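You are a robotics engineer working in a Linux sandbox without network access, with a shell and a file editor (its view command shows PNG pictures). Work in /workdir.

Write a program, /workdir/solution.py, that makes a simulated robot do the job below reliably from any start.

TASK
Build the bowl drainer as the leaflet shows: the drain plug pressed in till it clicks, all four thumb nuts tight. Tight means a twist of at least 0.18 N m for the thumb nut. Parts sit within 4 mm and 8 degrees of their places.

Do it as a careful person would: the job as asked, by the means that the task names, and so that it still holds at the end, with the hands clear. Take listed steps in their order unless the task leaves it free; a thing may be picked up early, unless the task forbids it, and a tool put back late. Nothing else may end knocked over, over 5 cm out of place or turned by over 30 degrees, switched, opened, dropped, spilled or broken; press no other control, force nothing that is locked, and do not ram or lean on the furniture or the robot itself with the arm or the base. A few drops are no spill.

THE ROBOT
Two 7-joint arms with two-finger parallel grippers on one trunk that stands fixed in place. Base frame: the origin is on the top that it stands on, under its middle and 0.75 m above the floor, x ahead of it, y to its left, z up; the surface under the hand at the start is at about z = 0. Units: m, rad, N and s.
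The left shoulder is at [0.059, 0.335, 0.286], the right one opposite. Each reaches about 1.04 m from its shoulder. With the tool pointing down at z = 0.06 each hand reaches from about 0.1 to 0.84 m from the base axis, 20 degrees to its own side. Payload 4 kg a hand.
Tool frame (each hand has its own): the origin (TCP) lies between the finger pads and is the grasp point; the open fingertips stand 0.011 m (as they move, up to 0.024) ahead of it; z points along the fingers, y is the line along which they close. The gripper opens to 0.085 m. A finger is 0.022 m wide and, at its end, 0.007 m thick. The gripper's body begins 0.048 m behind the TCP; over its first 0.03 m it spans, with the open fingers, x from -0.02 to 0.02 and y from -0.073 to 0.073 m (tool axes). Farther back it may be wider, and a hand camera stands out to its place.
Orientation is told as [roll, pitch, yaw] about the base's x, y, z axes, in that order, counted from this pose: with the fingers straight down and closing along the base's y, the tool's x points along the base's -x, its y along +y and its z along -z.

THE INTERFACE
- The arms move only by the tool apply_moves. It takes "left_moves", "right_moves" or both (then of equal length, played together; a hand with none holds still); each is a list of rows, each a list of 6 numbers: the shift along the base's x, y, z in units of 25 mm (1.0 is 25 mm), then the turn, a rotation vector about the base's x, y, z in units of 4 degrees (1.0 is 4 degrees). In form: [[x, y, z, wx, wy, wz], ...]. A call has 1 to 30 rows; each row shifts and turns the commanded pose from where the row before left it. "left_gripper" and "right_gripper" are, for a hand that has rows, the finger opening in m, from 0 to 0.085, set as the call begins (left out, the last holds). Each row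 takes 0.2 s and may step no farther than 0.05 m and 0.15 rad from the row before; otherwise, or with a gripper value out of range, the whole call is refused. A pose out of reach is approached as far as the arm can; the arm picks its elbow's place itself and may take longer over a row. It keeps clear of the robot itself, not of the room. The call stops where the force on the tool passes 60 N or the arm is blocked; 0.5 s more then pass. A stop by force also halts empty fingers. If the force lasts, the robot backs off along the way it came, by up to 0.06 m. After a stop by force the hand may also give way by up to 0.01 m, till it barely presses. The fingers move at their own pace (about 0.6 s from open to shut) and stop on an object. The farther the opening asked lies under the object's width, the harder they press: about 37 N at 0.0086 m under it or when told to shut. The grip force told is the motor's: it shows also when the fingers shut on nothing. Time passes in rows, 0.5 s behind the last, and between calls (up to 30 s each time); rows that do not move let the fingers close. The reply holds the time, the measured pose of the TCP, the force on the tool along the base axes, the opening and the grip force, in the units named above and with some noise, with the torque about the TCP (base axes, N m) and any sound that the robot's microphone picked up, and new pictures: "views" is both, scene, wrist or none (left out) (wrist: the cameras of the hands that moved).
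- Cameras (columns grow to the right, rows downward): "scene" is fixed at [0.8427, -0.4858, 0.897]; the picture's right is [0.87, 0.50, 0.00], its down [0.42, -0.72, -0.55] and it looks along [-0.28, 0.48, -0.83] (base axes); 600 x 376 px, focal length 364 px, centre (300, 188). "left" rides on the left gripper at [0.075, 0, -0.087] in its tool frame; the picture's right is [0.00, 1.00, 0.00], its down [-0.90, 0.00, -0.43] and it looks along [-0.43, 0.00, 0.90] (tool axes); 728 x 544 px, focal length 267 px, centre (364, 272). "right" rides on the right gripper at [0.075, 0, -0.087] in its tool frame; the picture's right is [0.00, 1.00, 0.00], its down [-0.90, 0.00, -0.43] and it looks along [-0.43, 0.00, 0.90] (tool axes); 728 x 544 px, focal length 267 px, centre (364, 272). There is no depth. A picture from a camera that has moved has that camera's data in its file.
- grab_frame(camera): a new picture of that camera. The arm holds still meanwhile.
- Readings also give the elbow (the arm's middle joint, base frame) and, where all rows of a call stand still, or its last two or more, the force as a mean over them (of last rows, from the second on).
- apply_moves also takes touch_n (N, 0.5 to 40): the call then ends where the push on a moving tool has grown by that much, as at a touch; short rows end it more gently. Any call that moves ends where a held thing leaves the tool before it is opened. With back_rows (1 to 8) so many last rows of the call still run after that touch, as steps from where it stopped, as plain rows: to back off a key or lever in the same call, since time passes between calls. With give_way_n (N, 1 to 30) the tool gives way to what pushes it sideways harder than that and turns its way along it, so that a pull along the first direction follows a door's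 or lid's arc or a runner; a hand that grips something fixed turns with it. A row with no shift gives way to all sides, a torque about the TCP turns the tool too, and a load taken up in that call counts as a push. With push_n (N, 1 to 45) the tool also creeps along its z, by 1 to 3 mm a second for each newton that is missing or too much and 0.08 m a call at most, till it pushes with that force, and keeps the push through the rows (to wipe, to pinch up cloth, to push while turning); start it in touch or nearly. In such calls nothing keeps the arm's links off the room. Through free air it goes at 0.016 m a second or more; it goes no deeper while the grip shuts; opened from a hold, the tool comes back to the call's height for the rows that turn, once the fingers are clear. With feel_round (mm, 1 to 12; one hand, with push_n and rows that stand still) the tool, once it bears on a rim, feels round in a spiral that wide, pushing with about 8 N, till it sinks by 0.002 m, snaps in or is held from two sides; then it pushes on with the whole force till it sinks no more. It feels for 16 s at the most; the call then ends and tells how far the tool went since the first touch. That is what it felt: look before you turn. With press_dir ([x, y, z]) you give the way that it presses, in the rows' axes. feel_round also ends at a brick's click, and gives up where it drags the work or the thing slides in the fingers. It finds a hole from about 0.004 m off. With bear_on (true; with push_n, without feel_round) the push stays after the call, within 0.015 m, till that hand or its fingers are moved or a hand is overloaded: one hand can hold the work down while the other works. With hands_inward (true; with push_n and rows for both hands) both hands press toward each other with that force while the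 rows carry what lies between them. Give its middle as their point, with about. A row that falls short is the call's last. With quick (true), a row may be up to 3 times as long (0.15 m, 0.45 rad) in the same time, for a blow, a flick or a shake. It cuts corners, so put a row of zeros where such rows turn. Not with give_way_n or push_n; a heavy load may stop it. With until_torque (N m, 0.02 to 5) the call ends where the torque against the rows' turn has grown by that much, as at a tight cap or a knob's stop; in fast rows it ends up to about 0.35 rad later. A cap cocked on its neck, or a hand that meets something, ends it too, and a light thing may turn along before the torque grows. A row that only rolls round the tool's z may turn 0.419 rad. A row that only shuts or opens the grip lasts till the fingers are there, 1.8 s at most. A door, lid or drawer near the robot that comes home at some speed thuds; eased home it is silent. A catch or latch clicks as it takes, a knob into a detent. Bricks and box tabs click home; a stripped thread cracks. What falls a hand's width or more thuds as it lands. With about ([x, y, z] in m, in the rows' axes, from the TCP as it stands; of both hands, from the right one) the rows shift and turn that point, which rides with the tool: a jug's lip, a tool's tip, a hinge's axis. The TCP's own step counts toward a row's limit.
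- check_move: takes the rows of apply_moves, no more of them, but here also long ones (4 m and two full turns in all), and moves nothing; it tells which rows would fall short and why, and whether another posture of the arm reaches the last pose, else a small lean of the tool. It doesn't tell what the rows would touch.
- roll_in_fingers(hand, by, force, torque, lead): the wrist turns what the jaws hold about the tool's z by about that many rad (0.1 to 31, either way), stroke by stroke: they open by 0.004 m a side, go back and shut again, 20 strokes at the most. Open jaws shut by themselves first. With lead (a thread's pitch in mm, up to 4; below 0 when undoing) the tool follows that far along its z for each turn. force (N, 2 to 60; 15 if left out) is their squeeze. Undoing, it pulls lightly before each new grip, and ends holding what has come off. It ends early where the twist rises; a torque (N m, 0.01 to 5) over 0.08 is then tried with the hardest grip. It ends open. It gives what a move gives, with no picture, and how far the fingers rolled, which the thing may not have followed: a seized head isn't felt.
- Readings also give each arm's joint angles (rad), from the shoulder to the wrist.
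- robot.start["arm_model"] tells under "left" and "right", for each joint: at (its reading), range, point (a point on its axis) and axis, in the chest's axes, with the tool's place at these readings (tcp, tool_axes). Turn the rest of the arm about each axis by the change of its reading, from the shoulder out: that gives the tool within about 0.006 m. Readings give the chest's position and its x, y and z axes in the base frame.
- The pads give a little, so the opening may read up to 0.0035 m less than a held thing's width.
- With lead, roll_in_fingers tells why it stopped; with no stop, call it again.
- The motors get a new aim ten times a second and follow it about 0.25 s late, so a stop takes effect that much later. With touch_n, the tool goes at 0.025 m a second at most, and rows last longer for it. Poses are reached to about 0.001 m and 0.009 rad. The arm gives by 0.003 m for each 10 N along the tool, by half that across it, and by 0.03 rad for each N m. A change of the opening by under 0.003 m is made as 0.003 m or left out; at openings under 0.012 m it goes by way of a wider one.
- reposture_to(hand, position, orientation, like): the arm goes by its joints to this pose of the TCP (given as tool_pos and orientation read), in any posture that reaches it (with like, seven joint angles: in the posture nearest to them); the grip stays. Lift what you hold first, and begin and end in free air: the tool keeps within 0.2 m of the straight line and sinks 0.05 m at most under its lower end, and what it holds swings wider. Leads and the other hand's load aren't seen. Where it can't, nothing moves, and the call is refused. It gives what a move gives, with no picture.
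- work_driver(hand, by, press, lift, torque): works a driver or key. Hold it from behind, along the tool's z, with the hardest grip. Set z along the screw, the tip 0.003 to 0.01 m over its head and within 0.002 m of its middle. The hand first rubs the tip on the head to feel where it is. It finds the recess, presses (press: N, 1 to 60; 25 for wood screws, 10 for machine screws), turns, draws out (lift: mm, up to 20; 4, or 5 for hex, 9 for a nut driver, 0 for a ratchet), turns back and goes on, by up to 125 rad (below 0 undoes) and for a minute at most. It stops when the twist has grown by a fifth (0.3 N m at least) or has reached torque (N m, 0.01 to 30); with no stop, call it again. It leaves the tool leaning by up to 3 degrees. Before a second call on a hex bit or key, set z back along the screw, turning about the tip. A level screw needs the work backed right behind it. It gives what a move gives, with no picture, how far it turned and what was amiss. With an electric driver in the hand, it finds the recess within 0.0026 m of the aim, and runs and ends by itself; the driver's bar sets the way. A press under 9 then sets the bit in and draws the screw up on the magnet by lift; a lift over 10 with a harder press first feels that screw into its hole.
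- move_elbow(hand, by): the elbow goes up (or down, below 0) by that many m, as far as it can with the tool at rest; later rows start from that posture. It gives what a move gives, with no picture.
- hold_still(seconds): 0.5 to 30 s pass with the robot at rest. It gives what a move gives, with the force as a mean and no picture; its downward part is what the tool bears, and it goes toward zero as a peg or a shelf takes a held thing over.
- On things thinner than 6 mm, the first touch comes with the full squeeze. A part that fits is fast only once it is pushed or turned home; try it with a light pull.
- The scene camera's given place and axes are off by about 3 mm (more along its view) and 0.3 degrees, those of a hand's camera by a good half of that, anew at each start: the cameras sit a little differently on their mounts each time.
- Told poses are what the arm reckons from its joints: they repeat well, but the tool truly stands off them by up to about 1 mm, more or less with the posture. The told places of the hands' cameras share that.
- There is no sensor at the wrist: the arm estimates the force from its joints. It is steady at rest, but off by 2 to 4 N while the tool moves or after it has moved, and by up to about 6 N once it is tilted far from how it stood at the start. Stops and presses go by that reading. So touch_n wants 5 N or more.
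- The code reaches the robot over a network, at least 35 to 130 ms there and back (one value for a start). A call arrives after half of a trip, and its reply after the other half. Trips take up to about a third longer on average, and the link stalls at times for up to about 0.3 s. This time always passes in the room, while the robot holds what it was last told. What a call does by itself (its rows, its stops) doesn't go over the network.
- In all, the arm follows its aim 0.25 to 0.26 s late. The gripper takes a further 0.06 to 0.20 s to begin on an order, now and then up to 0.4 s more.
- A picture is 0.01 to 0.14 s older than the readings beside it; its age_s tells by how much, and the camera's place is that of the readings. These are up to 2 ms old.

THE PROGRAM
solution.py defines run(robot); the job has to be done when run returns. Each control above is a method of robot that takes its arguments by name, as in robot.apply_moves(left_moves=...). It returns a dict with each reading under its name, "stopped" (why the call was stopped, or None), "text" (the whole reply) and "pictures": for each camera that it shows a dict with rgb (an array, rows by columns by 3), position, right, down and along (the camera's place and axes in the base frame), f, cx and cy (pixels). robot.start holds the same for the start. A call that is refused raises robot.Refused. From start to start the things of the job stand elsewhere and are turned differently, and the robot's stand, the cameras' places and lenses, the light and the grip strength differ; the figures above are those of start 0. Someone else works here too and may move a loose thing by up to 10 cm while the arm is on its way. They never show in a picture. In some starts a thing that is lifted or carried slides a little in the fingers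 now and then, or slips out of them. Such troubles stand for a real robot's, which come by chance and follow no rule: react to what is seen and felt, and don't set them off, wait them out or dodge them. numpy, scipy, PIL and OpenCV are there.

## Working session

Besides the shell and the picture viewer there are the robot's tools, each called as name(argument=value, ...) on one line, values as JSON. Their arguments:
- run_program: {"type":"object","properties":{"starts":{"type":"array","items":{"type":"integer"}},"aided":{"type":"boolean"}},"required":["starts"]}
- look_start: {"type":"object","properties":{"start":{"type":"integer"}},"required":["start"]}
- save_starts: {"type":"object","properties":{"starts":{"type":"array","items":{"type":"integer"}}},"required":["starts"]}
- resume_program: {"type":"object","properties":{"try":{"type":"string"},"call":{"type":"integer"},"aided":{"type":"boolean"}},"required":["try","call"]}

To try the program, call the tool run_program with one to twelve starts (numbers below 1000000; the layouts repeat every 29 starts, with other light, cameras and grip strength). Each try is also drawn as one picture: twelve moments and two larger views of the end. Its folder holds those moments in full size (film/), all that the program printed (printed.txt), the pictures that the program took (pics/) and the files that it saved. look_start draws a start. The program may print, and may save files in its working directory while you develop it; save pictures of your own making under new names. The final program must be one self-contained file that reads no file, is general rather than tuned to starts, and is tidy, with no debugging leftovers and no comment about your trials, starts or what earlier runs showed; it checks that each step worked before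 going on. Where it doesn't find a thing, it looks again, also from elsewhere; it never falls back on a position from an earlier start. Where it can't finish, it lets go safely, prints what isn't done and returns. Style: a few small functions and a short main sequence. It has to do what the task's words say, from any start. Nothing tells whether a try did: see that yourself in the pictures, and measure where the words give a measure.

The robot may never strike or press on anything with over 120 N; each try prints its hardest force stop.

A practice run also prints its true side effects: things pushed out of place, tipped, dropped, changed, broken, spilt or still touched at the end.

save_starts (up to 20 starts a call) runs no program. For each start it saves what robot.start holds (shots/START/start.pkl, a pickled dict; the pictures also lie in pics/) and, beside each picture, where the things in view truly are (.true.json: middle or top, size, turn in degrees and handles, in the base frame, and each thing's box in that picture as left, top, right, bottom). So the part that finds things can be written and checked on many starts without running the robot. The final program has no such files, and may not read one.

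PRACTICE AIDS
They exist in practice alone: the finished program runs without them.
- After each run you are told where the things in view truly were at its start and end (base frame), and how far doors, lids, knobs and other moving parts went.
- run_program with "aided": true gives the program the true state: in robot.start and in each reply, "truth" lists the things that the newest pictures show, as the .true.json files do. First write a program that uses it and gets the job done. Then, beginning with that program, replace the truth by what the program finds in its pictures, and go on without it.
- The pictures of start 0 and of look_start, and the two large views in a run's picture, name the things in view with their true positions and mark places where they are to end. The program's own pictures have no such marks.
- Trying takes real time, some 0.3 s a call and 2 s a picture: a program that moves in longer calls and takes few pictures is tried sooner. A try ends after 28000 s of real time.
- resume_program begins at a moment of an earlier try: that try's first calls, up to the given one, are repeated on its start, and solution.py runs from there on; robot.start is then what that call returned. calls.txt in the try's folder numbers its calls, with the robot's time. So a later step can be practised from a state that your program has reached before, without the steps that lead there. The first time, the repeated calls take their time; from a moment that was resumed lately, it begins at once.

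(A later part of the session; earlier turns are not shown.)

```bash
cd /workdir; cat src/f_kinds.py src/h_world.py
```

```text
# ---------------------------------------------------------------- the kinds of parts

X, Y = np.eye(3)[:2]
MAT = 6 * MM
Hold = collections.namedtuple("Hold", "tool width opening cost")


def holds(centre, closing, width, opening, leans, depths, cost=0.0):
    """Tool poses on an upright part (mm): leaning about the closing line, the tips so far past a point."""
    for lean, depth, side in itertools.product(sorted({*leans, *(-np.array(leans))}), depths, (1, -1)):
        ahead = rot(closing * np.radians(lean)) @ unit(closing * closing[2] - UP)
        origin = np.array(centre) * MM + ahead * (depth * MM - finger_tip(width * MM))
        tool = pose(origin, np.column_stack([np.cross(side * closing, ahead), side * closing, ahead]))
        foot_hidden = max(0.0, 0.3 - angle((tool @ CAMERA)[:3, 3], UP)) * 10
        yield Hold(tool, width * MM, opening * MM, cost + foot_hidden + abs(abs(lean) - leans[0]) / 20 + (depths[0] - depth) / 4)


class Kind:
    """A kind of part: its shape, how often that repeats round its axis, how it can lie and how it can be held.

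    entry is how deep it goes into its seat, halfway how it is laid down where one move cannot set it upright,
    and tips lists further poses in which it is looked for.
    """

    def __init__(self, name, shape, repeats, leans, entry=0, fitting=(), righting=(), halfway=90, roll=0.0):
        self.name, self.shape, self.repeats, self.entry = name, shape, repeats, entry * MM
        self.twins = [flat(yaw=2 * np.pi * k / repeats) for k in range(repeats)]
        self.holds = self.distinct(itertools.chain(*fitting))
        self.all_holds = self.holds + self.distinct(itertools.chain(*righting))
        *self.rests, self.halfway = (self.lying(lean, roll) for lean in (*leans, halfway))
        self.tips = []

    def lying(self, lean, roll):
        """The pose on the mat, over the origin, in which the part's axis leans by so many degrees."""
        turn = pose(rotation=rot(Y * np.radians(lean)) @ rot(UP * roll))
        x, y, _ = carry(turn, self.shape.middle)
        return shifted(turn, (-x, -y, MAT - carry(turn, self.shape.corners)[:, 2].min()))

    def distinct(self, ways):
        kept = []
        for hold in ways:
            if all(hold.opening != other.opening or np.abs(self.twins @ hold.tool - other.tool).max((1, 2)).min() > 1e-6 for other in kept):
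                kept.append(hold)
        return kept

    def levelled(self, place):
        """The nearest pose in which the part lies on level ground."""
        now = max((place[:3, :3] @ (rest @ twin)[2, :3] for rest in self.rests for twin in self.twins), key=lambda up: up[2])
        return turned(place, unit(np.cross(now, UP)) * angle(now, UP), carry(place, self.shape.middle))

    def lookalikes(self, place):
        """Other ways of lying on the same spot that look much like this one."""
        if self in (LEG, HOLDER) or self is DIVIDER and place[2, 2] < 0.5:
            length = 73.5 * MM if self is DIVIDER else self.shape.solids[0][1][:, 2].max()
            return [place @ pose(UP * length, np.diag([1.0, -1.0, -1.0]))]
        x, y, _ = carry(place, self.shape.middle)
        if self is RAIL:
            return [flat(x, y, 0, np.arctan2(-place[0, 1], place[1, 1])) @ rest for rest in self.rests]
        ways = [(0, 0), (0, np.pi / 8), (-1, 0)] + [(-2, yaw) for yaw in np.arange(8) * np.pi / 4]
        return [flat(x, y, 0, yaw) @ self.rests[k] for k, yaw in ways] if self in (PLUG, NUT) else []

    def oddness(self, place):
        """How much better a fit has to be where the part is tipped, or lies on its side or on its head."""
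        tipped = (0.15 if self is PLUG and place[2, 2] > 0.5 else 0.03) * (twist(place, self.levelled(place)) > 0.04)
        on_head = {HOLDER: 0.13, NUT: 0.03}.get(self, 0.08)
        return tipped + (0.0 if self is LEG or place[2, 2] > 0.5 else 0.02 if place[2, 2] > -0.5 else on_head)


FLATS, PLATE, FACES = rot(UP * np.pi / 8) @ Y, unit(Y - X), rot(Y * 1.57) @ X
TRAY = Kind("drip tray", tray(), 1, [0])
HOOP = Kind("wire hoop", hoop(), 2, [0, 94], 9,
            [holds((0, 0, 7.5), X, 13.9, 30, (0, 10, 20), (5, 3, 1)), holds((0, 0, 7.5), X, 13.9, 22, (0, 10), (5, 3), 1)],
            [holds((0, 0, 8), Y, 71.8, 85, (45, 30, 60), (1, -2, -4)), holds((0, 0, 7.3), FACES, 14.6, 28, (0, 25), (3, 0)),
             holds((0, 0, 7.5), X, 13.9, 26, (48, 38, 58), (-2, -3.5))], 94)
HOOP.rests.append(HOOP.lying(96, np.pi / 2))  # on one end of its foot
PLUG = Kind("drain plug", plug(), 8, [0, 93.6, 180], 8,
            [holds((0, 0, 15), Y, 28.6, 42, (0, 15, 30, 45, 60), (4, 2, -1))],
            [holds((0, 0, 15), Y, 28.6, 42, (90,), (4, 2)), holds((0, 0, 6.5), Y, 28.6, 42, (135,), (7.5, 5)),
             holds((0, 0, 10.4), FACES, 20.8, 34, (0, 22.5), (4,), 1)], 93.6)
HOLDER = Kind("spoon holder", holder(), 4, [0, 90, 180], 12,
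              [holds((0, 0, 58), Y, 51.6, 70, (0, 10, 20), (10,))],
              [holds((0, 0, 58), Y, 51.6, 70, (45, 30, 60), (10,)), holds((0, 0, 35), Y, 51.6, 70, (45, 135), (-4,)),
               holds((0, 0, 35), Y, 51.6, 70, (90,), (8,), 2)])
DIVIDER = Kind("cross divider", divider(), 4, [0, 90], 67,
               [holds((12, 12, 75), PLATE, 3, 16, (0, 15), (5, 3))],
               [holds((13.5, 13.5, 55), PLATE, 3, 16, (45, 30, 60), (7, 4)), holds((13.5, 13.5, 38), PLATE, 3, 16, (90, 70, 110), (5, 2), 1)])
DIVIDER.tips.append(shifted(DIVIDER.lying(15, 0), -UP * MAT))  # with two of its wings off the mat
LEG = Kind("rack leg", leg(), 4, [90], 24,
           [holds((0, 0, height), Y, 13, opening, (45, 35, 55), (-1, -3), cost)
            for height, opening, cost in ((85, 30, 0), (100, 30, 0.5), (85, 20, 1.5), (105, 20, 2))],
           [holds((0, 0, height), Y, 13, 22, (90, 65, 115), (3, 0)) for height in (20, 60, 100)]
           + [holds((0, 0, 75), rot(UP * cant) @ Y, 15, 25, (90, 65, 115), (0, -2), 2) for cant in (-0.25, 0.25)]
           + [holds((0, 0, height), rot(UP * cant) @ Y, 14.5, 22, (lean,), (-2, -3.5), 1.5)
              for height, lean in ((100, 60), (22, 120)) for cant in (-0.16, 0.16)])
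SHELF = Kind("wire shelf", shelf(), 2, [0], 34,
             [holds((x, y, 7), X, 47, 62, (0, 10, 20), (5, 3.5, 2), (x + abs(y)) / 15) for x in (0, 22) for y in (0, -20, 20)])
RAIL = Kind("side rail", rail(), 2, [0, 90], 23,
            [holds((0, y, 6.5), X, 14.5, opening, (0, 15, 30), (4, 2, 0, -2), cost)
             for y, opening, cost in ((0, 30, 0), (25, 30, 1.7), (0, 22, 1.5), (25, 22, 3))],
            [holds((0, y, 6.5), rot(Y * cant) @ X, 16.5, 25, (0, 20), (3, 1, -1, -2), 1 + 5 * cant) for y in (0, -30, 30) for cant in (0.2, 0.36)]
            + [holds((0, y, 6.45), FACES, 12.9, 24, (0, 20), (-2.5,), abs(y) / 20) for y in (0, -30, 30)], 38)
RAIL.halfway = shifted(RAIL.halfway, UP * 5 * MM)  # let go on its edge with one finger on the mat, it tips onto its face
NUT = Kind("thumb nut", nut(), 8, [0, 40, 90, 180], 9,
           [holds(np.cross(line, UP) * aside + UP * 10, line, 25.2, opening, (0,), (4.5, 3, 1.5), cost)
            for line, aside, opening, cost in ((FLATS, 0, 40, 0), (FLATS, 5, 33, 2), (Y, 5, 33, 2.5))],
           [holds((0, 0, 10), FLATS, 25.2, opening, (25, 45, 65, 90), (4, 1.5, -1), cost) for opening, cost in ((40, 0), (33, 1.5))]
           + [holds((0, 0, 4.5), FLATS, 25.2, 36, (135,), (4, 2.5)), holds((0, 0, 8), FACES, 16, 28, (0,), (4,), 1)], 90, np.pi / 8)
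KIT = {TRAY: 1, SHELF: 1, HOLDER: 1, HOOP: 3, LEG: 4, RAIL: 2, NUT: 4, DIVIDER: 1, PLUG: 1}


def seats(spots, height):
    return [flat(x * MM, y * MM, height * MM) for x, y in spots]


LEAFLET_STEPS = [(HOOP, seats(RIBS, 6)), (PLUG, seats([DRAIN], 10)), (HOLDER, seats([POCKET], 6)),
                 (DIVIDER, seats([POCKET], 9)), (LEG, seats(SOCKETS, 6)), (SHELF, seats([(-35, 0)], 127.2)),
                 (RAIL, seats([(70, 0), (-140, 0)], 138.4)), (NUT, seats(SOCKETS, 151.3))]


# ---------------------------------------------------------------- the bench and what lies on it

MAT_SHAPE = mat()
TRAY_FLOOR = Shape().solid(block(306, 156, 0, 6), LIGHT).done(20)
LEAFLET = Shape().solid([(x, y, z) for x in (-222, 222) for y, z in ((-12, 0), (142, 272), (168, 272), (240, 0))], DARK).done(10)
LEAFLET_TOP = [(x, 0.152, 0.264) for x in np.linspace(-0.21, 0.21, 15)]
DRAWINGS = [(-155, 48, 55, 50), (-25, 55, 80, 65), (125, 50, 130, 68), (-152, 128, 80, 40), (-50, 125, 65, 40), (50, 130, 60, 50),
            (150, 128, 60, 45), (-155, 218, 80, 40), (-50, 218, 85, 45), (50, 220, 80, 45), (152, 220, 60, 45), (-98, 290, 210, 20)]


class Thing:
    """A part of the kit: where it is (None if that is not known), the pictures of it there, and its seat on the tray.

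    refuted lists the poses in which it seemed to lie till the fingers found it otherwise.
    """

    def __init__(self, kind):
        self.kind, self.shape, self.views, self.refuted = kind, kind.shape, [], []
        self.place = self.seat = self.lost_at = None

    @property
    def middle(self):
        return carry(self.place, self.shape.middle)

    def refutations(self, place):
        return sum(np.linalg.norm(carry(place, self.shape.middle) - carry(other, self.shape.middle)) < 0.01
                   and angle(place[:3, 2], other[:3, 2]) < 0.5 for other in self.refuted)

    def lose(self, near):
        self.place, self.seat, self.lost_at, self.views = None, None, near * [1, 1, 0], []


def distance(shape, place, other, where):
    """About how far two placed shapes are apart, if they are near each other."""
    least = 0.05
    for solid, body, frame in ((shape, other, inverse(place) @ where), (other, shape, inverse(where) @ place)):
        points = carry(frame, body.probes)
        points = points[((points > solid.low - 0.02) & (points < solid.high + 0.02)).all(1)]
        if len(points):
            least = min(least, solid.clearance(points).min())
    return least


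def best_views(shape, place, views):
    """Those three of the pictures that show a placed shape best."""
    middle, shares = carry(place, shape.middle), {view: view.shows(shape, place) for view in views}
    return sorted((view for view in views if shares[view] > 0.35),
                  key=lambda view: np.linalg.norm(view.frame[:3, 3] - middle) / view.focal / shares[view])[:3]


def end_contrast(place, views):
    """How much lighter the pictures are just beyond the two ends of a mat in this place than on them."""
    points = carry(place, [[(side * x, y, MAT) for x in (0.43, 0.45)] for side in (-1, 1) for y in np.linspace(-0.15, 0.15, 30)])
    steps = []
    for view in views:
        pixels = view.project(points)[0]
        steps += list(np.diff(np.log(view.sample(pixels).mean(2) + 10))[view.pick(view.free, pixels).all(1), 0])
    return np.clip(steps, -0.3, 0.3).sum() / (len(steps) + 20)


def open_top(place, views):
    """Above 0 where the pictures show a holder's dark inside at its top or a plain face at its foot; below 0 for the reverse."""
    votes = []
    for view, (height, side) in itertools.product(views, ((69.5, 1), (0, -1))):
        corners = np.array([rect(width, width, height) for width in (16, 34, 48)]) * MM
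        points = carry(place, np.linspace(corners, np.roll(corners, 1, 1), 5, endpoint=False).reshape(5, -1, 3))
        pixels = view.project(points)[0]
        shades = np.log(view.sample(pixels)[..., 1] + 10)[view.pick(view.free, pixels) > 0]
        if side * place[:3, 2] @ unit(view.frame[:3, 3] - points.mean((0, 1))) > 0.2 and len(shades) > 40:
            votes.append(side * np.clip(np.ptp(np.percentile(shades, (10, 85))) / 2 - 0.29, -0.15, 0.15))
    return np.mean(votes or 0)


class Bench:
    """The mat, the leaflet behind it and the parts of the kit, as far as they have been seen."""

    def __init__(self):
        self.things = [Thing(kind) for kind, count in KIT.items() for _ in range(count)]
        self.tray, self.mat, self.leaflet = self.things[0], None, None

    def bodies(self, *but):
        return [(thing.shape, thing.place) for thing in self.things if thing.place is not None and thing not in but]

    def obstacles(self, *but):
        return self.bodies(*but) + ([] if self.leaflet is None else [(LEAFLET, self.leaflet)])

    def missing(self, kind):
        return [thing for thing in self.things if thing.kind is kind and thing.place is None]

    def loose(self, kind):
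        return [thing for thing in self.things if thing.kind is kind and thing.place is not None and thing.seat is None]

    def empty_seats(self, kind, seats):
        taken = [thing.seat for thing in self.things if thing.kind is kind and thing.seat is not None]
        return [seat for seat in seats if all(apart(seat, other) > MM for other in taken)]

    def move_tray(self, place):
        self.tray.place = place
        for thing in self.things:
            if thing.seat is not None:
                thing.place = place @ thing.seat

    def floor(self, points):
        """The height of the mat or the table under these points."""
        return MAT * (np.abs(carry(inverse(self.mat), points)[..., :2]) < MAT_SHAPE.high[:2]).all(-1)

    def on_table(self, points):
        """Whether a part could lie at these points: on the table, before or beside the leaflet."""
        x, y, _ = np.moveaxis(carry(inverse(self.leaflet), points), -1, 0)
        return (carry(inverse(self.mat), points)[..., 1] > -0.215) & ((y < 0) | (np.abs(x) > 0.22))

    def grounded(self, shape, place, others=()):
        """The pose, raised or lowered till the shape touches what is under it."""
        points = carry(place, shape.probes)
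        under = self.floor(points)
        for other, where in others:
            under = np.maximum(under, other.top_under(points, where))
        return shifted(place, UP * (under - points[:, 2]).max())

    def settled(self, shape, place, others=()):
        """The pose into which the shape would tip from this one."""
        def height(trial):
            return carry(trial, shape.middle)[2]
        place, step = self.grounded(shape, place, others), np.radians(6)
        for _ in range(12):
            best = min((self.grounded(shape, turned(place, rot(UP * k * np.pi / 2) @ self.mat[:3, 0] * step,
                                                    carry(place, shape.middle)), others) for k in range(4)), key=height)
            place, step = (best, step) if height(best) < height(place) - 0.02 * MM else (place, step / 3)
            if step < 0.01:
                break
        return place

    def clearance(self, bodies, but=()):
        """The least distance of these placed shapes from the leaflet and the parts."""
        least = 0.05
        for (shape, place), (other, where) in itertools.product(bodies, self.obstacles(*but)):
            if np.linalg.norm(carry(place, shape.middle) - carry(where, other.middle)) < shape.radius + other.radius + 0.01:
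                least = min(least, distance(shape, place, other, where))
        return least

    def headroom(self, bodies):
        """The least height of these placed shapes over the mat or the table."""
        points = np.vstack([carry(place, shape.corners) for shape, place in bodies])
        edge = np.max([self.floor(points + side * self.mat[:3, k] * 2 * MM) for k in (0, 1) for side in (-1, 1)], 0)
        return (points[:, 2] - edge).min()

    def roofed(self, bodies, but):
        """Whether something stands over these placed shapes, so that they cannot come straight down."""
        points = np.vstack([carry(place, shape.probes) for shape, place in bodies])
        return any((shape.top_under(points, place, 4 * MM) > points[:, 2] + 0.01).any()
                   for shape, place in self.bodies(*but) if place[2, 3] > 0.05)

    def crowding(self, hold, place, but):
        """How little room the hand has at a hold on a part in this place; infinite where it has none."""
        tool = place @ hold.tool
        ahead = tool[:3, 2] * (finger_tip(hold.width) - finger_tip(hold.opening))
        hand = [(gripper(round(hold.opening / MM)), shifted(tool, ahead)), (WRIST, tool)]
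        below = self.headroom(hand) / MM
        beside = self.clearance(hand, but) / MM if below > 0.3 and not self.roofed(hand, but) else -np.inf
        return max(0, 2 - below) + max(0, 4 - beside) ** 2 / 5 if beside > -3 else np.inf

    def clear_height(self, arm, tool):
        """The height at which the hand and its load are over everything at a pose."""
        margin = 18 * MM
        points = np.vstack([carry(place, shape.probes[::2]) for shape, place in arm.bodies(at_height(tool, 0))])
        height = MAT + margin - points[:, 2].min()
        for shape, place in self.obstacles():
            corners = carry(place, shape.corners)
            low, high = corners.min(0) - 1.5 * margin, corners.max(0) + 1.5 * margin
            near = points[((points[:, :2] > low[:2]) & (points[:, :2] < high[:2])).all(1) & (points[:, 2] + height < high[2])]
            if len(near):
                height = max(height, (np.minimum(shape.top_under(near, place, margin), high[2]) - near[:, 2]).max())
        return height

    def detour(self, start, goal, shoulder):
        """The points by which to go to a goal with little of the way over the tray, behind it or at arm's length."""
        first, last = carry(inverse(self.tray.place), [start, goal])
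        near, far = 0.23 * np.sign([first[0], last[0]])
        posts = [(x, y, first[2]) for x, y in ((near, -0.15), (last[0], -0.15), (far, -0.15), (far, last[1]))]

        def cost(route):
            way = np.vstack([np.linspace(a, b, 30) for a, b in zip((first, *route), (*route, last))])
            remote = np.linalg.norm((np.abs(carry(self.tray.place, way)) - np.abs(shoulder))[:, :2], axis=1) > 0.69
            risk = 1 + 5 * ((np.abs(way[:, 0]) < 0.19) & (way[:, 1] > -0.115)) + 2 * remote
            return np.linalg.norm(np.diff(way[:, :2], axis=0), axis=1) @ risk[1:] + 0.01 * len(route)
        route = min((route for count in range(4) for route in itertools.combinations(posts, count)), key=cost)
        return [carry(self.tray.place, post) for post in route]

    def free_spots(self, shape):
        """Places on the mat that have room round them, the roomiest near its middle first."""
        grid = carry(self.mat, [(x, y, 0) for x in np.arange(-0.36, 0.37, 0.02) for y in np.arange(-0.12, 0.13, 0.02)])
        room = np.min([other.clearance(carry(inverse(where), grid + UP * 0.012)) for other, where in self.obstacles()], 0)
        worth = np.minimum(room - shape.radius, 0.05) - 0.08 * np.linalg.norm(grid - self.mat[:3, 3], axis=1)
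        spots = []
        for k in np.argsort(-worth):
            if room[k] > min(shape.radius, 0.03) and all(np.linalg.norm(grid[k] - spot) > 0.05 for spot in spots):
                spots.append(grid[k])
        return spots

    def find_mat(self, views):
        """Finds the mat; its y axis points to the leaflet, on the robot's side."""
        guesses = Evidence(views, [], flat(0.55), (0.9, 1.2), 4 * MM).candidates(MAT_SHAPE, np.eye(4), np.pi, 5)
        fits = [fit(MAT_SHAPE, guess, views, spread((8, 8, 0), (0, 0, 1))) for _, guess in guesses]
        place, quality = max(((place, quality + end_contrast(place, views)) for place, quality in fits), key=quality_of)
        if quality > 0.5:
            self.mat = place @ flat(yaw=np.pi * (place[:3, 1] @ place[:3, 3] > 0))

    def find_leaflet(self, views):
        """Finds the leaflet, which leans behind the mat, by the lay-out of its drawings."""
        x, y = np.meshgrid(np.arange(-450, 451, 5), np.arange(5, 306, 5))
        pattern = sum((np.abs(x - a) <= w / 2) & (np.abs(y - b) <= h / 2) for a, b, w, h in DRAWINGS)[:, 48:-48].astype(np.float32)
        sheet, fits = np.dstack([x, y, 0 * x]) @ rot(X * np.pi / 3).T * MM, []
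        for back, yaw in itertools.product(np.arange(0.165, 0.25, 0.007), np.radians(np.arange(-12, 13, 3))):
            frame, ink = self.mat @ flat(0, back, 0, yaw), 0
            for view in views:
                pixels = view.project(carry(frame, sheet))[0]
                grey, free = np.log(view.sample(pixels)[..., 0] + 10), view.pick(view.free, pixels).astype(np.float32)
                ink += free * np.clip(cv2.blur(grey * free, (15, 15)) / (cv2.blur(free, (15, 15)) + 0.01) - grey, -0.2, 0.2)
            score = cv2.matchTemplate(ink, pattern - cv2.blur(pattern, (15, 15)), cv2.TM_CCOEFF_NORMED)[0]
            fits.append((frame @ flat((score.argmax() - 48) * 5 * MM), score.max()))
        self.leaflet = max(fits, key=quality_of)[0]

    def measure(self, thing, guess, views):
        """The best fit of a loose part near a guess: lying level in some way, or tipped over an edge."""
        kind, shape, others, views = thing.kind, thing.shape, self.bodies(thing), best_views(thing.shape, guess, views)
        if not views:
            return guess, 0.0
        props = [body for body in others if distance(shape, guess, *body) < 6 * MM]
        turn, roll = min(np.degrees(4 * MM / shape.radius), 12), 12 * (kind is NUT)

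        def level_fit(start):
            start = self.grounded(shape, start, [(TRAY_FLOOR, where) for other, where in props if other is TRAY.shape])
            errors = spread((4, 4, 0.5), (0.3, 0.3, turn))
            errors[3:, 3] += start[:3, 2] * np.radians(roll) * (abs(start[2, 2]) < 0.9)
            place, quality = fit(shape, start, views, errors, others)
            return kind.levelled(place), quality - kind.oddness(kind.levelled(place))

        def or_tipped(level, *starts):
            fits, tried = [level], [level[0]]
            if kind is not TRAY and (props or self.at_edge(shape, level[0])):
                for start in [*starts] + [self.settled(shape, shifted(level[0], side * 6 * MM * self.mat[:3, k]), props)
                                          for k in (0, 1) for side in (-1, 1)]:
                    if all(twist(start, other) > 0.07 or abs(start[2, 3] - other[2, 3]) > 3 * MM for other in tried):
                        tried.append(start)
                        place, quality = fit(shape, start, views, spread((4, 4, 1.5), turn), others)
                        floating = min(apart(place, self.grounded(shape, place, under)) for under in (props, []))
                        fits.append((place, quality - kind.oddness(place) - 0.01 - 10 * max(0, floating - 2 * MM)))
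                        if twist(place, kind.levelled(place)) < 0.15:
                            fits.append(level_fit(kind.levelled(place)))
            return max(fits, key=quality_of)

        def or_propped(fitted):
            """A large part that fits poorly may rest on something that has not been seen there."""
            if kind is TRAY or shape.radius < 0.03 or not 0.25 < fitted[1] < 0.55:
                return fitted
            place, quality = fit(shape, shifted(fitted[0], UP * 4 * MM), views, spread((6, 6, 5), (10, 10, turn)), others)
            floating = apart(place, self.grounded(shape, place))
            return (place, quality - kind.oddness(place) - 0.05) if quality > 0.65 and floating < 4 * MM else fitted

        def backing(fitted):
            shown = [sum(view.edges(shape, place, others).weight.sum() for view in views + thing.views) for place, _ in (fitted, first)]
            earlier = [fit(shape, fitted[0], [view], spread(2, (3, 3, 3 + roll), fitted[0]), others)[1] for view in thing.views]
            quality = np.mean([fitted[1], *(np.array(earlier) - kind.oddness(fitted[0]))])
            return (quality - 0.55) * (shown[0] + 1) / (shown[1] + 1) + 0.01 * (fitted is first)

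        def standing(fitted):
            return fitted[1] - 0.4 * thing.refutations(fitted[0]) + (kind is HOLDER and open_top(fitted[0], views + thing.views))

        first = or_tipped(level_fit(kind.levelled(guess)), guess)
        rivals = [first] + [level_fit(start) for start in kind.lookalikes(first[0]) if first[1] > 0.2]
        close = [rival for rival in rivals if standing(rival) > max(map(standing, rivals)) - 0.12]
        best = max(close, key=backing) if len(close) > 1 else close[0]
        return or_propped(first if best is first else or_tipped(best))

    def measure_tray(self, guess, views, doubt, load=()):
        """The best fit of the tray near a guess, with the fitted parts riding on it."""
        riders = [(thing.shape, guess @ thing.seat) for thing in self.things if thing.seat is not None]
        return fit(TRAY.shape, guess, views, spread((doubt, doubt, 0.6), (0.15, 0.15, 0.3 * doubt)), [*riders, *load])

    def at_edge(self, shape, place):
        """Whether the mat's edge runs under the shape or close by it."""
        points = carry(place, shape.corners)
        return np.ptp([self.floor(points + side * 3 * MM * self.mat[:3, k]) for k in (0, 1) for side in (-1, 1)]) > 0

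    def find(self, kind, views, frame, size, least):
        """Looks in a patch of the bench for the parts of this kind whose place is not known."""
        missing, shape = self.missing(kind), kind.shape
        if not missing:
            return
        evidence, guesses, fits = Evidence([view.suited_to(shape) for view in views], self.bodies(), frame, size), [], []
        for rest in kind.rests + kind.tips:
            turn = 2 * np.pi / (kind.repeats if abs(rest[2, 2]) > 0.999 else 1)
            for rank, (score, guess) in enumerate(evidence.candidates(shape, rest, turn, len(missing) + 8, self.on_table)):
                overlaps = self.clearance([(shape, guess)], [self.tray]) < -2 * MM
                guesses.append((score - 0.12 * overlaps - 0.02 * (rank // len(missing)), guess))
        guesses.sort(key=lambda guess: -guess[0])
        for score, guess in guesses:
            known = any(quality > 0.7 and np.linalg.norm(carry(guess, shape.middle) - carry(place, shape.middle)) < 0.012 for place, quality in fits)
            if not known and score > 0.55 * guesses[0][0] and len(fits) < 2 * (len(missing) + len(kind.rests + kind.tips)) + 3:
                fits.append(self.measure(missing[0], guess, views))
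        log("find", kind.name, [(round(float(q), 2), (carry(p, kind.shape.middle) / MM).round().astype(int).tolist(), round(np.degrees(angle(p[:3, 2], UP)))) for (p, q) in fits if q > 0.3])
        for place, quality in sorted(fits, key=quality_of, reverse=True):
            if missing and quality > least and self.clearance([(shape, place)]) > -2.5 * MM:
                thing = missing.pop()
                thing.place, thing.views = place, best_views(shape, place, views)

    def find_near(self, kind, views, spot, least):
        self.find(kind, views, flat(*spot), np.full(2, 0.24 + 2 * kind.shape.radius), least)

    def recheck(self, view, spot, reach):
        """Finds those loose parts near a spot anew that the picture does not show where they were."""
        for thing in [thing for kind in KIT if kind is not TRAY for thing in self.loose(kind)]:
            if np.linalg.norm(thing.middle - spot) < reach and view.shows(thing.shape, thing.place) > 0.8:
                if fit(thing.shape, thing.place, [view], spread(2, 2), self.bodies(thing))[1] < (0.25 if thing.kind is PLUG else 0.4):
                    log("gone", thing.kind.name, thing.middle / MM)
                    thing.lose(thing.middle)
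                    self.find_near(thing.kind, [view], thing.lost_at, 0.55)
```

```bash
cd /workdir; cat src/j_work.py src/i_plan.py
```

```text
# ---------------------------------------------------------------- the work

LEAD = 1.0 * MM / (2 * np.pi)  # how far a nut sinks for each rad
TIGHT = 0.26  # N m


class Worker:
    """Both arms at the bench."""

    def __init__(self, robot):
        self.robot, self.bench = robot, Bench()
        self.arms = [Arm(robot, side) for side in ("left", "right")]

    def travel(self, arm, goal, **options):
        """Parks the other arm and goes up and over everything, to the goal or as near above it as is clear."""
        self.park(but=arm)
        self.pass_over(arm, goal, **options)

    def park(self, but=None):
        for arm in self.arms:
            if arm is not but and not arm.at(arm.parking, 0.05, 4):
                self.pass_over(arm, arm.parking)
        return True

    def pass_over(self, arm, goal, look=False, gap=None):
        goal = arm.within_reach(at_height(goal, max(goal[2, 3], self.bench.clear_height(arm, goal))))
        for again in (False, True):
            if again or arm.wound_up():
                self.go_round(arm, goal if again else arm.tool)
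            arm.lift_elbow()
            way = self.way_over(arm, goal)
            arm.follow(between(arm.tool, way[0], 0.02) + [tool for a, b in zip(way, way[1:]) for tool in between(a, b, 0.047)], gap)
            if arm.at(way[-1], 0.015, 0.1):
                break
            log("short", arm, way[-1])
            arm.shunned.append(goal)
        else:
            raise Trouble(f"the {arm.side} arm does not get there")
        arm.lift_elbow()
        arm.go(arm.within_reach(at_height(goal, arm.tool[2, 3])), goal, step=0.025, look=look)
        if not arm.at(goal, 8 * MM):
            log("short", arm, goal)
            arm.shunned.append(goal)
            raise Trouble(f"the {arm.side} arm does not get there")

    def way_over(self, arm, goal):
        """The poses from over here to over a goal. A load goes round the tray and stays low, in case it should fall."""
        sweep = arm.sweep(goal, self.bench.detour(arm.tool[:3, 3], goal[:3, 3], arm.shoulder) if arm.load else [])
        rows, heights, slope = np.arange(len(sweep)), np.array([tool[2, 3] for tool in sweep]), 0.0
        if arm.load:
            heights[1:-1], slope = min(heights[[0, -1]]) + 0.026, 0.07
        for _ in range(5):
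            way = [arm.within_reach(at_height(tool, height)) for tool, height in zip(sweep, heights)]
            needed = [max(self.bench.clear_height(arm, tool), (tool[2, 3] + 0.04) * (arm.leeway(tool) < 0.08)) for tool in way]
            needed = (needed - slope * np.maximum(np.abs(rows - rows[:, None]) - 1, 0)).max(1)
            if (needed < heights + MM).all():
                break
            heights = np.maximum(heights, needed)
        return way

    @staticmethod
    def go_round(arm, goal):
        """Goes high up and on to above a goal by the joints, where they are wound up or the straight way fell short."""
        arm.go(arm.within_reach(at_height(arm.tool, HIGH)), step=0.03)
        arm.repose(arm.within_reach(at_height(righted(goal, 1), HIGH)))

    def withdraw(self, arm, **options):
        """Goes straight up till the hand is clear."""
        free = backed_off(arm.tool)
        height = max(free[2, 3] + 0.012, self.bench.clear_height(arm, free) + 5 * MM)
        arm.rise(free, shifted(free, UP * 0.012), arm.within_reach(at_height(free, height)), **options)

    def look_at(self, point, height):
        """The pictures (one or none) of a point of the bench, from about so high above it."""
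        def appraise(cost, arm, tool):
            return cost + 40 * max(0, self.bench.clear_height(arm, tool) - tool[2, 3]), (arm, tool)
        options, arms = [], [arm for arm in self.arms if arm.load] or self.arms
        for arm, yaw, lean in itertools.product(arms, np.arange(12) * np.pi / 6, (0, 0.3)):
            turn = rot(UP * yaw) @ DOWN @ rot(Y * lean)
            tool = pose(point - turn @ carry(CAMERA, np.array([0, -0.3, 1]) * height), turn)
            options.append((arm.strain(tool) + 3 * lean + apart(tool, arm.tool) + 0.3 * twist(tool, arm.tool), arm, tool))
        choice = cheapest(options, appraise)[1]
        if choice is None:
            return []
        self.travel(*choice, look=True, gap=None if choice[0].load else OPEN)
        return [choice[0].view]

    def survey(self):
        """Looks the bench over and finds the parts, the plainly seen ones first."""
        bench, scene = self.bench, self.robot.start["pictures"]["scene"]
        far, near = [View(scene, told_place(scene))] + [arm.view for arm in self.arms if arm.view], []
        bench.find_mat(far)
        for side in (0.2, -0.2):
            if bench.mat is None:
                far += self.look_at(np.array([0.55, side, 0]), 0.45)
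                bench.find_mat(far)
        if bench.mat is None:
            raise Trouble("the mat is not to be seen")
        self.place_leaflet(far)
        for column, x in enumerate((-0.33, -0.11, 0.11, 0.33)):
            for y in (0.07, -0.09)[::(-1) ** column]:
                near += self.look_at(carry(bench.mat, (x, y, 0)), 0.27)
        bench.mat = fit(MAT_SHAPE, bench.mat, near or far, spread((3, 3, 0), (0, 0, 0.4)))[0]
        self.place_leaflet(far + near)
        for least, kind in itertools.product((0.63, 0.5), KIT):
            bench.find(kind, far + near, bench.mat, (1.1, 0.56), least)
        return True

    def place_leaflet(self, views):
        self.bench.find_leaflet(views)
        for arm in self.arms:
            arm.ledge = carry(self.bench.leaflet, LEAFLET_TOP)

    def search(self, kind):
        """Looks from place to place till all parts of this kind are found."""
        bench, views = self.bench, []
        spots = list(carry(bench.mat, [(x, y, 0) for x in np.arange(0.42, -0.43, -0.14) for y in (0.11, -0.02, -0.15)]))
        for thing in bench.missing(kind):
            if thing.lost_at is not None:
                spots = [thing.lost_at] + sorted(spots, key=lambda spot: np.linalg.norm(spot - thing.lost_at))
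        looks = [(spot, 0.18, 0.55 if rank < 3 else 0.65) for rank, spot in enumerate(spots)] + [(spot, 0.13, 0.5) for spot in spots]
        for spot, height, least in looks:
            if not bench.missing(kind):
                return
            views = views[-2:] + self.look_at(spot, height + kind.shape.radius)
            bench.find_near(kind, views, spot, least)
            if bench.missing(kind) and views:
                bench.recheck(views[-1], spot, 0.12)
        if not bench.loose(kind):
            raise Stuck(f"a {kind.name} is not to be found")

    def relocate(self, thing, view):
        """Measures a loose part anew in a picture; looks round it if it does not clearly lie as it did."""
        before, earlier = thing.place, thing.views[:2]
        place, quality = self.bench.measure(thing, before, [view])
        log("relocate", thing, place, quality)
        if quality < 0.58:
            thing.lose(thing.middle)
            self.bench.find_near(thing.kind, [view], thing.lost_at, max(0.45, quality + 0.1))
            if thing.place is not None:
                place, earlier = thing.place, []
            elif quality < (0.36 if thing.kind is PLUG else 0.45):
                raise Trouble(f"the {thing.kind.name} is not where it was")
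        thing.place = min((place @ twin for twin in thing.kind.twins), key=lambda twin: twist(twin, before))
        thing.views = [view] + earlier

    def watch_tray(self, arm):
        """Measures the tray anew in the hand's picture or, if it is not seen there, from higher up."""
        bench, load = self.bench, arm.bodies(arm.tool)[2:]
        place, quality = bench.measure_tray(bench.tray.place, [arm.view], 2, load)
        log("tray", bench.tray, place, quality)
        if quality < 0.5:
            views = self.look_at(bench.tray.middle, 0.34) or [arm.view]
            guesses = Evidence(views, [], flat(*bench.tray.middle[:2]), (0.6, 0.6), 3 * MM).candidates(TRAY.shape, TRAY.rests[0], 2 * np.pi, 3)
            place, quality = max((bench.measure_tray(guess, views, 5) for guess in [bench.tray.place] + [guess for _, guess in guesses]),
                                 key=quality_of)
            log("tray", bench.tray, place, quality)
        if quality < 0.4:
            raise Trouble("the tray is not to be seen")
        bench.move_tray(place)

    @staticmethod
    def watch_load(arm):
        """Measures in the hand's picture how the part lies in the fingers; tells whether it is seen there."""
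        pinch = carry(arm.tool, (0, 0, finger_tip(arm.gap) - 4 * MM))
        (still, as_gripped), (slid, as_slid) = (
            fit(arm.load.shape, arm.tool @ arm.gripped, [arm.view], errors, about=pinch)
            for errors in (spread((0.9, 0.4, 0.35), (0.5, 0.4, 0.5), arm.tool @ arm.level), spread((3, 0.5, 4), (0.7, 5, 0.7), arm.tool)))
        log("load", arm, ((still, as_gripped), (slid, as_slid)))
        if as_slid > max(as_gripped + 0.12, 0.35):
            arm.gripped = arm.held = inverse(arm.tool) @ slid
        elif as_gripped > 0.3:
            arm.held = inverse(arm.tool) @ still
        return as_gripped > 0.3 or as_slid > 0.35

    def take(self, move):
        """Looks at the part from close by and grips it."""
        arm, hold, thing = move.arm, move.hold, move.thing
        thing.place = move.start
        self.travel(arm, backed_off(move.start @ hold.tool), gap=OPEN, look=True)
        self.relocate(thing, arm.view)
        tool = thing.place @ hold.tool
        worse = self.bench.crowding(hold, thing.place, [thing]) - self.bench.crowding(hold, move.start, [thing])
        swung = twist(thing.place, move.start) > 0.55 or angle(thing.place[:3, 2], move.start[:3, 2]) > 0.42
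        if apart(thing.place, move.start) > 0.012 or swung or worse > 1.5 or arm.posture(tool)[0] > 0.725:
            raise Trouble(f"the {thing.kind.name} lies otherwise than it seemed")
        arm.go(at_height(backed_off(tool), arm.tool[2, 3]), gap=hold.opening)
        arm.go(backed_off(tool), tool, step=5 * MM, touch_n=9)
        if arm.at(tool, 2.5 * MM):
            arm.follow([], gap=hold.width - 9 * MM, rest=1)
            if max(hold.width - (3 if thing.kind is PLUG else 4.5) * MM, hold.width / 2) < arm.gap < hold.width + 2.5 * MM:
                return arm.load_up(thing, hold)
            if thing.kind not in (LEG, HOLDER):  # those are as wide when they lie the other way round
                thing.refuted.append(thing.place)
            arm.follow([], gap=hold.opening, rest=1)
        arm.shunned.append(tool)
        self.withdraw(arm)
        for view in self.look_at(thing.middle, 0.24):
            self.bench.recheck(view, thing.middle, 0.18)
        raise Trouble(f"the fingers missed the {thing.kind.name}")

    @staticmethod
    def let_go(arm, **options):
        arm.load.place, arm.load = arm.tool @ arm.held, None
        arm.follow([], gap=arm.grip + 11 * MM, rest=1, **options)

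    def set_down(self, arm, place):
        """Lays the load on the bench."""
        self.travel(arm, place @ inverse(arm.held), look=True)
        self.watch_load(arm)
        thing, tool = arm.load, self.bench.grounded(arm.load.shape, place) @ inverse(arm.held)
        arm.go(at_height(tool, arm.tool[2, 3]), shifted(tool, -UP * 2 * MM), step=3 * MM, touch_n=6)
        self.let_go(arm)
        self.withdraw(arm, look=True)
        thing.views = [arm.view]

    def aim(self, arm, seat):
        """Brings the load just over its seat, by pictures, and gives the tool's pose for the seated part."""
        bench, kind = self.bench, arm.load.kind
        self.travel(arm, bench.tray.place @ seat @ inverse(arm.held), look=True)
        for _ in range(5):
            seen = self.watch_load(arm)
            self.watch_tray(arm)
            home = bench.tray.place @ seat @ inverse(arm.held)
            if not seen or bench.clearance(arm.bodies(home)[:2]) < -3 * MM:
                raise Trouble(f"the {kind.name} is held badly")
            hover = shifted(home, UP * (kind.entry + 7 * MM))
            aside = apart(at_height(hover, arm.tool[2, 3]), arm.tool)
            if aside < 3.5 * MM and arm.at(hover, 0.02):
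                return home
            if not arm.at(arm.within_reach(at_height(hover, arm.tool[2, 3])), 0.012, 0.2):
                self.travel(arm, home, look=True)
            elif arm.go(at_height(hover, max(arm.tool[2, 3] - 2 * aside, hover[2, 3])), hover, step=5 * MM, touch_n=9, look=True):
                self.withdraw(arm, look=True)
        raise Trouble(f"the {kind.name} does not get over its place")

    @staticmethod
    def insert(arm, home):
        """Lowers the load into its seat and presses it home (a nut: onto its thread); tells whether it went all the way."""
        kind = arm.load.kind
        force, slack = {PLUG: (35, 3.5 * MM), NUT: (6, 7 * MM)}.get(kind, (15, 3.5 * MM))
        arm.go(shifted(home, UP * (kind.entry + 5 * MM)), step=8 * MM)
        arm.go(shifted(home, UP * (kind.entry + 4 * MM)), shifted(home, -UP * 2 * MM), step=3 * MM, touch_n=7)
        log("lowered", arm, home)
        if arm.tool[2, 3] - home[2, 3] > slack:
            arm.press(max(force, 9), 3, feel_round=4)
            log("felt", arm, home)
        arm.press(force, 5)
        log("pressed", arm, home)
        return arm.tool[2, 3] - home[2, 3] < slack

    def click_in(self, arm, thing):
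        """Presses on the plug's top with the shut fingertips till it clicks."""
        clicks, top = arm.clicks, carry(thing.place, UP * thing.shape.high[2]) + UP * finger_tip(0)
        tool = min((pose(top, rot(UP * yaw) @ DOWN) for yaw in np.arange(12) * np.pi / 6),
                   key=lambda tool: arm.strain(tool) + twist(tool, arm.tool))
        self.travel(arm, tool, gap=0)
        arm.go(shifted(tool, -UP * 2 * MM), step=4 * MM, touch_n=7)
        log("lowered", arm, tool)
        arm.press(42, 10)
        log("pressed", arm, tool)
        proud = arm.tool[2, 3] - top[2] > 3 * MM
        self.withdraw(arm)
        if arm.clicks == clicks and proud:
            thing.lose(thing.middle)
            raise Trouble("the drain plug does not click in")
        if arm.clicks == clicks:
            print("The drain plug is pressed down to its place, but no click was heard.")

    def screw_on(self, arm):
        """Starts a nut in the grip that brought it and runs it down in the fingers; tells whether it came tight on the rail."""
        start, axis, room = arm.tool, (arm.tool @ arm.held)[:3, 3], 2.6 + arm.spin * arm.joints[6]
        turns = np.linspace(0, np.clip(room, 0.1, 2.6), 21)[1:]
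        arm.follow([shifted(turned(start, -UP * turn, axis), -UP * turn * LEAD) for turn in turns])
        over = (arm.tool @ arm.held)[:3, 3] + UP * (6 * MM + finger_tip(arm.gap))
        log("stroke", arm, plumb(over, arm.tool))
        self.let_go(arm)
        arm.rise(plumb(over, arm.tool))
        arm.go(plumb(over, arm.tool), step=2 * MM)
        free_runs = 0
        for _ in range(6):
            stopped = arm.note(self.robot.roll_in_fingers(hand=arm.side, by=16, force=20, torque=TIGHT, lead=1.0))
            log("stroke", arm, plumb(over, arm.tool))
            if arm.gap < arm.grip:
                return False
            if "torque" in stopped and (free_runs >= 2 or arm.tool[2, 3] < over[2] - 2.5 * MM):
                return True
            free_runs += not stopped
        return False

    def inspect(self, thing, views):
        """Checks in pictures, if need be from elsewhere too, that a fitted part sits where it belongs."""
        for again in (False, True):
            views = again and self.look_at(thing.middle, 0.12 + thing.shape.radius) or views
            place, quality = fit(thing.shape, thing.place, views, spread((1.5, 1.5, 2), 1.5), self.bench.bodies(thing))
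            log("inspect", thing, place, quality)
            off = np.linalg.norm(carry(place, thing.shape.middle) - thing.middle) > 6 * MM or angle(place[:3, 2], UP) > 0.12
            if quality > 0.3 and not (off and quality > 0.5):
                return
        thing.lose(thing.middle)
        thing.place = place if quality > 0.5 else None
        raise Trouble(f"the {thing.kind.name} does not sit right")

    def put_in(self, move):
        """Brings the load into its seat; gives its pose on the tray."""
        seat = inverse(self.bench.tray.place) @ move.goal
        for _ in range(3):
            if self.insert(move.arm, self.aim(move.arm, seat)):
                return seat
            self.withdraw(move.arm)
        move.arm.shunned.append(move.goal @ move.hold.tool)
        raise Trouble(f"the {move.thing.kind.name} does not go in")

    def mount(self, move):
        """Puts the load in, makes it fast, lets go and checks it."""
        arm, thing, clicks = move.arm, move.thing, move.arm.clicks
        seat = self.put_in(move)
        tight = thing.kind is NUT and self.screw_on(arm)
        if arm.load:
            self.let_go(arm, look=True)
        thing.seat, close_up = seat, arm.view
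        self.withdraw(arm, look=True)
        views = [view for view in (close_up, arm.view) if view]
        self.watch_tray(arm)
        self.inspect(thing, views)
        if thing.kind is NUT and not tight:
            thing.seat = None
            raise Stuck("a thumb nut does not get tight")
        if thing.kind is PLUG and arm.clicks == clicks:
            self.click_in(arm, thing)

    def fit_next(self, kind, seats):
        """Makes one move with a part of this kind; tells whether all its seats are filled."""
        for wanted in (TRAY, kind):
            self.search(wanted)
        move = next_move(self.bench, self.arms, kind, self.bench.empty_seats(kind, seats))
        self.take(move)
        if move.seat is None:
            self.set_down(move.arm, move.goal)
            move.thing.place = self.bench.grounded(kind.shape, kind.levelled(move.thing.place))
        else:
            self.mount(move)
        return not self.bench.empty_seats(kind, seats)

    def persist(self, tries, step, *arguments):
        """Repeats a step, each time with empty hands, till it tells that it is through."""
        for _ in range(tries):
            try:
                for arm in self.arms:
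                    if arm.load:
                        self.set_down(arm, arm.source)
                if step(*arguments):
                    return
            except (Trouble, self.robot.Refused) as trouble:
                print(f"Once more, as {trouble}.")
        raise Stuck("the same step went wrong too often")


def run(robot):
    worker = Worker(robot)
    try:
        worker.persist(3, worker.survey)
        for kind, places in LEAFLET_STEPS:
            worker.persist(8 + 3 * len(places), worker.fit_next, kind, places)
            print(f"Fitted: {len(places)} x {kind.name}.")
    except Stuck as reason:
        left = [kind.name for kind, places in LEAFLET_STEPS if worker.bench.empty_seats(kind, places)]
        print(f"Stopped, as {reason}. Not fitted: {', '.join(left)}.")
    with contextlib.suppress(Stuck):
        worker.persist(3, worker.park)


# ---------------------------------------------------------------- planning

Move = collections.namedtuple("Move", "arm hold thing start goal seat")


def cheapest(options, appraise):
    """The best outcome of options that are listed with a least cost; appraising them is slow."""
    best = np.inf, None
    for option in sorted(options, key=lambda option: option[0]):
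        if option[0] < best[0]:
            best = min(best, appraise(*option), key=lambda outcome: outcome[0])
    return best


def plan(bench, arms, starts, goals, ways):
    """The cost of the easiest move from one of the starts (part, pose) to one of the goals (seat, pose), and that move."""
    things = [thing for thing, _ in starts]
    kind = things[0].kind

    def stances(arm, hold, places):
        options = [(max(arm.strain(tool), arm.strain(shifted(tool, UP * (kind.entry + 0.03)))), label, place @ twin)
                   for label, place in places for twin in kind.twins for tool in [place @ twin @ hold.tool] if tool[2, 2] < -0.4]
        return [option for option in options if option[0] < np.inf]

    def appraise(_, arm, hold, takes, puts):
        release = hold._replace(opening=min(hold.opening, hold.width + 10 * MM))
        take_cost, take = cheapest(takes, lambda cost, thing, place: (cost + bench.crowding(hold, place, [thing]), (thing, place)))
        if take is None:
            return np.inf, None
        put_cost, put = cheapest(puts, lambda cost, seat, place: (cost + bench.crowding(release, place, take[:1]), (place, seat)))
        return hold.cost + 0.3 * arm.at(arm.parking) + take_cost + put_cost, put and Move(arm, hold, *take, *put)

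    options = []
    for arm, hold in itertools.product(arms, ways):
        takes = stances(arm, hold, starts)
        puts = takes and stances(arm, hold, goals)
        if puts:
            options.append((hold.cost + sum(min(stance[0] for stance in side) for side in (takes, puts)), arm, hold, takes, puts))
    return cheapest(options, appraise)


def best_way(bench, arms, starts, goals, rests, spots):
    """The cost of bringing a part to a seat, if need be laid down on the way as in these rests, and the first move."""
    kind = starts[0][0].kind
    best = plan(bench, arms, starts, goals, kind.holds)
    for depth, rest in enumerate(rests):
        for spot, yaw in itertools.product(spots, np.arange(8 // kind.repeats if rest[2, 2] > 0.999 else 8) * np.pi / 4):
            place = flat(*spot[:2], 0, heading(bench.mat) + yaw) @ rest
            if best[0] > 7 + 7 * depth and bench.clearance([(kind.shape, place)]) > 8 * MM:
                cost, move = plan(bench, arms, starts, [(None, place)], kind.all_holds)
                if cost + 3 < best[0]:
                    onward, _ = best_way(bench, arms, [(move.thing, place)], goals, rests[:depth], spots[:3])
                    best = min(best, (cost + 3 + onward, move), key=lambda outcome: outcome[0])
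    return best


def next_move(bench, arms, kind, free_seats):
    """A move that fits a loose part of this kind or, failing that, lays one where and how it is better taken."""
    starts = [(thing, thing.place) for thing in bench.loose(kind)]
    goals = [(seat, bench.tray.place @ seat) for seat in free_seats]
    cost, move = best_way(bench, arms, starts, goals, [kind.rests[0], kind.halfway], bench.free_spots(kind.shape)[:8])
    if move is None:
        for thing, _ in starts:
            thing.lose(thing.middle)
        raise Trouble(f"no way to take the {kind.name} to its place")
    log("plan", kind.name, round(cost, 2), move.arm.side, "relay" * (move.seat is None))
    return move
```

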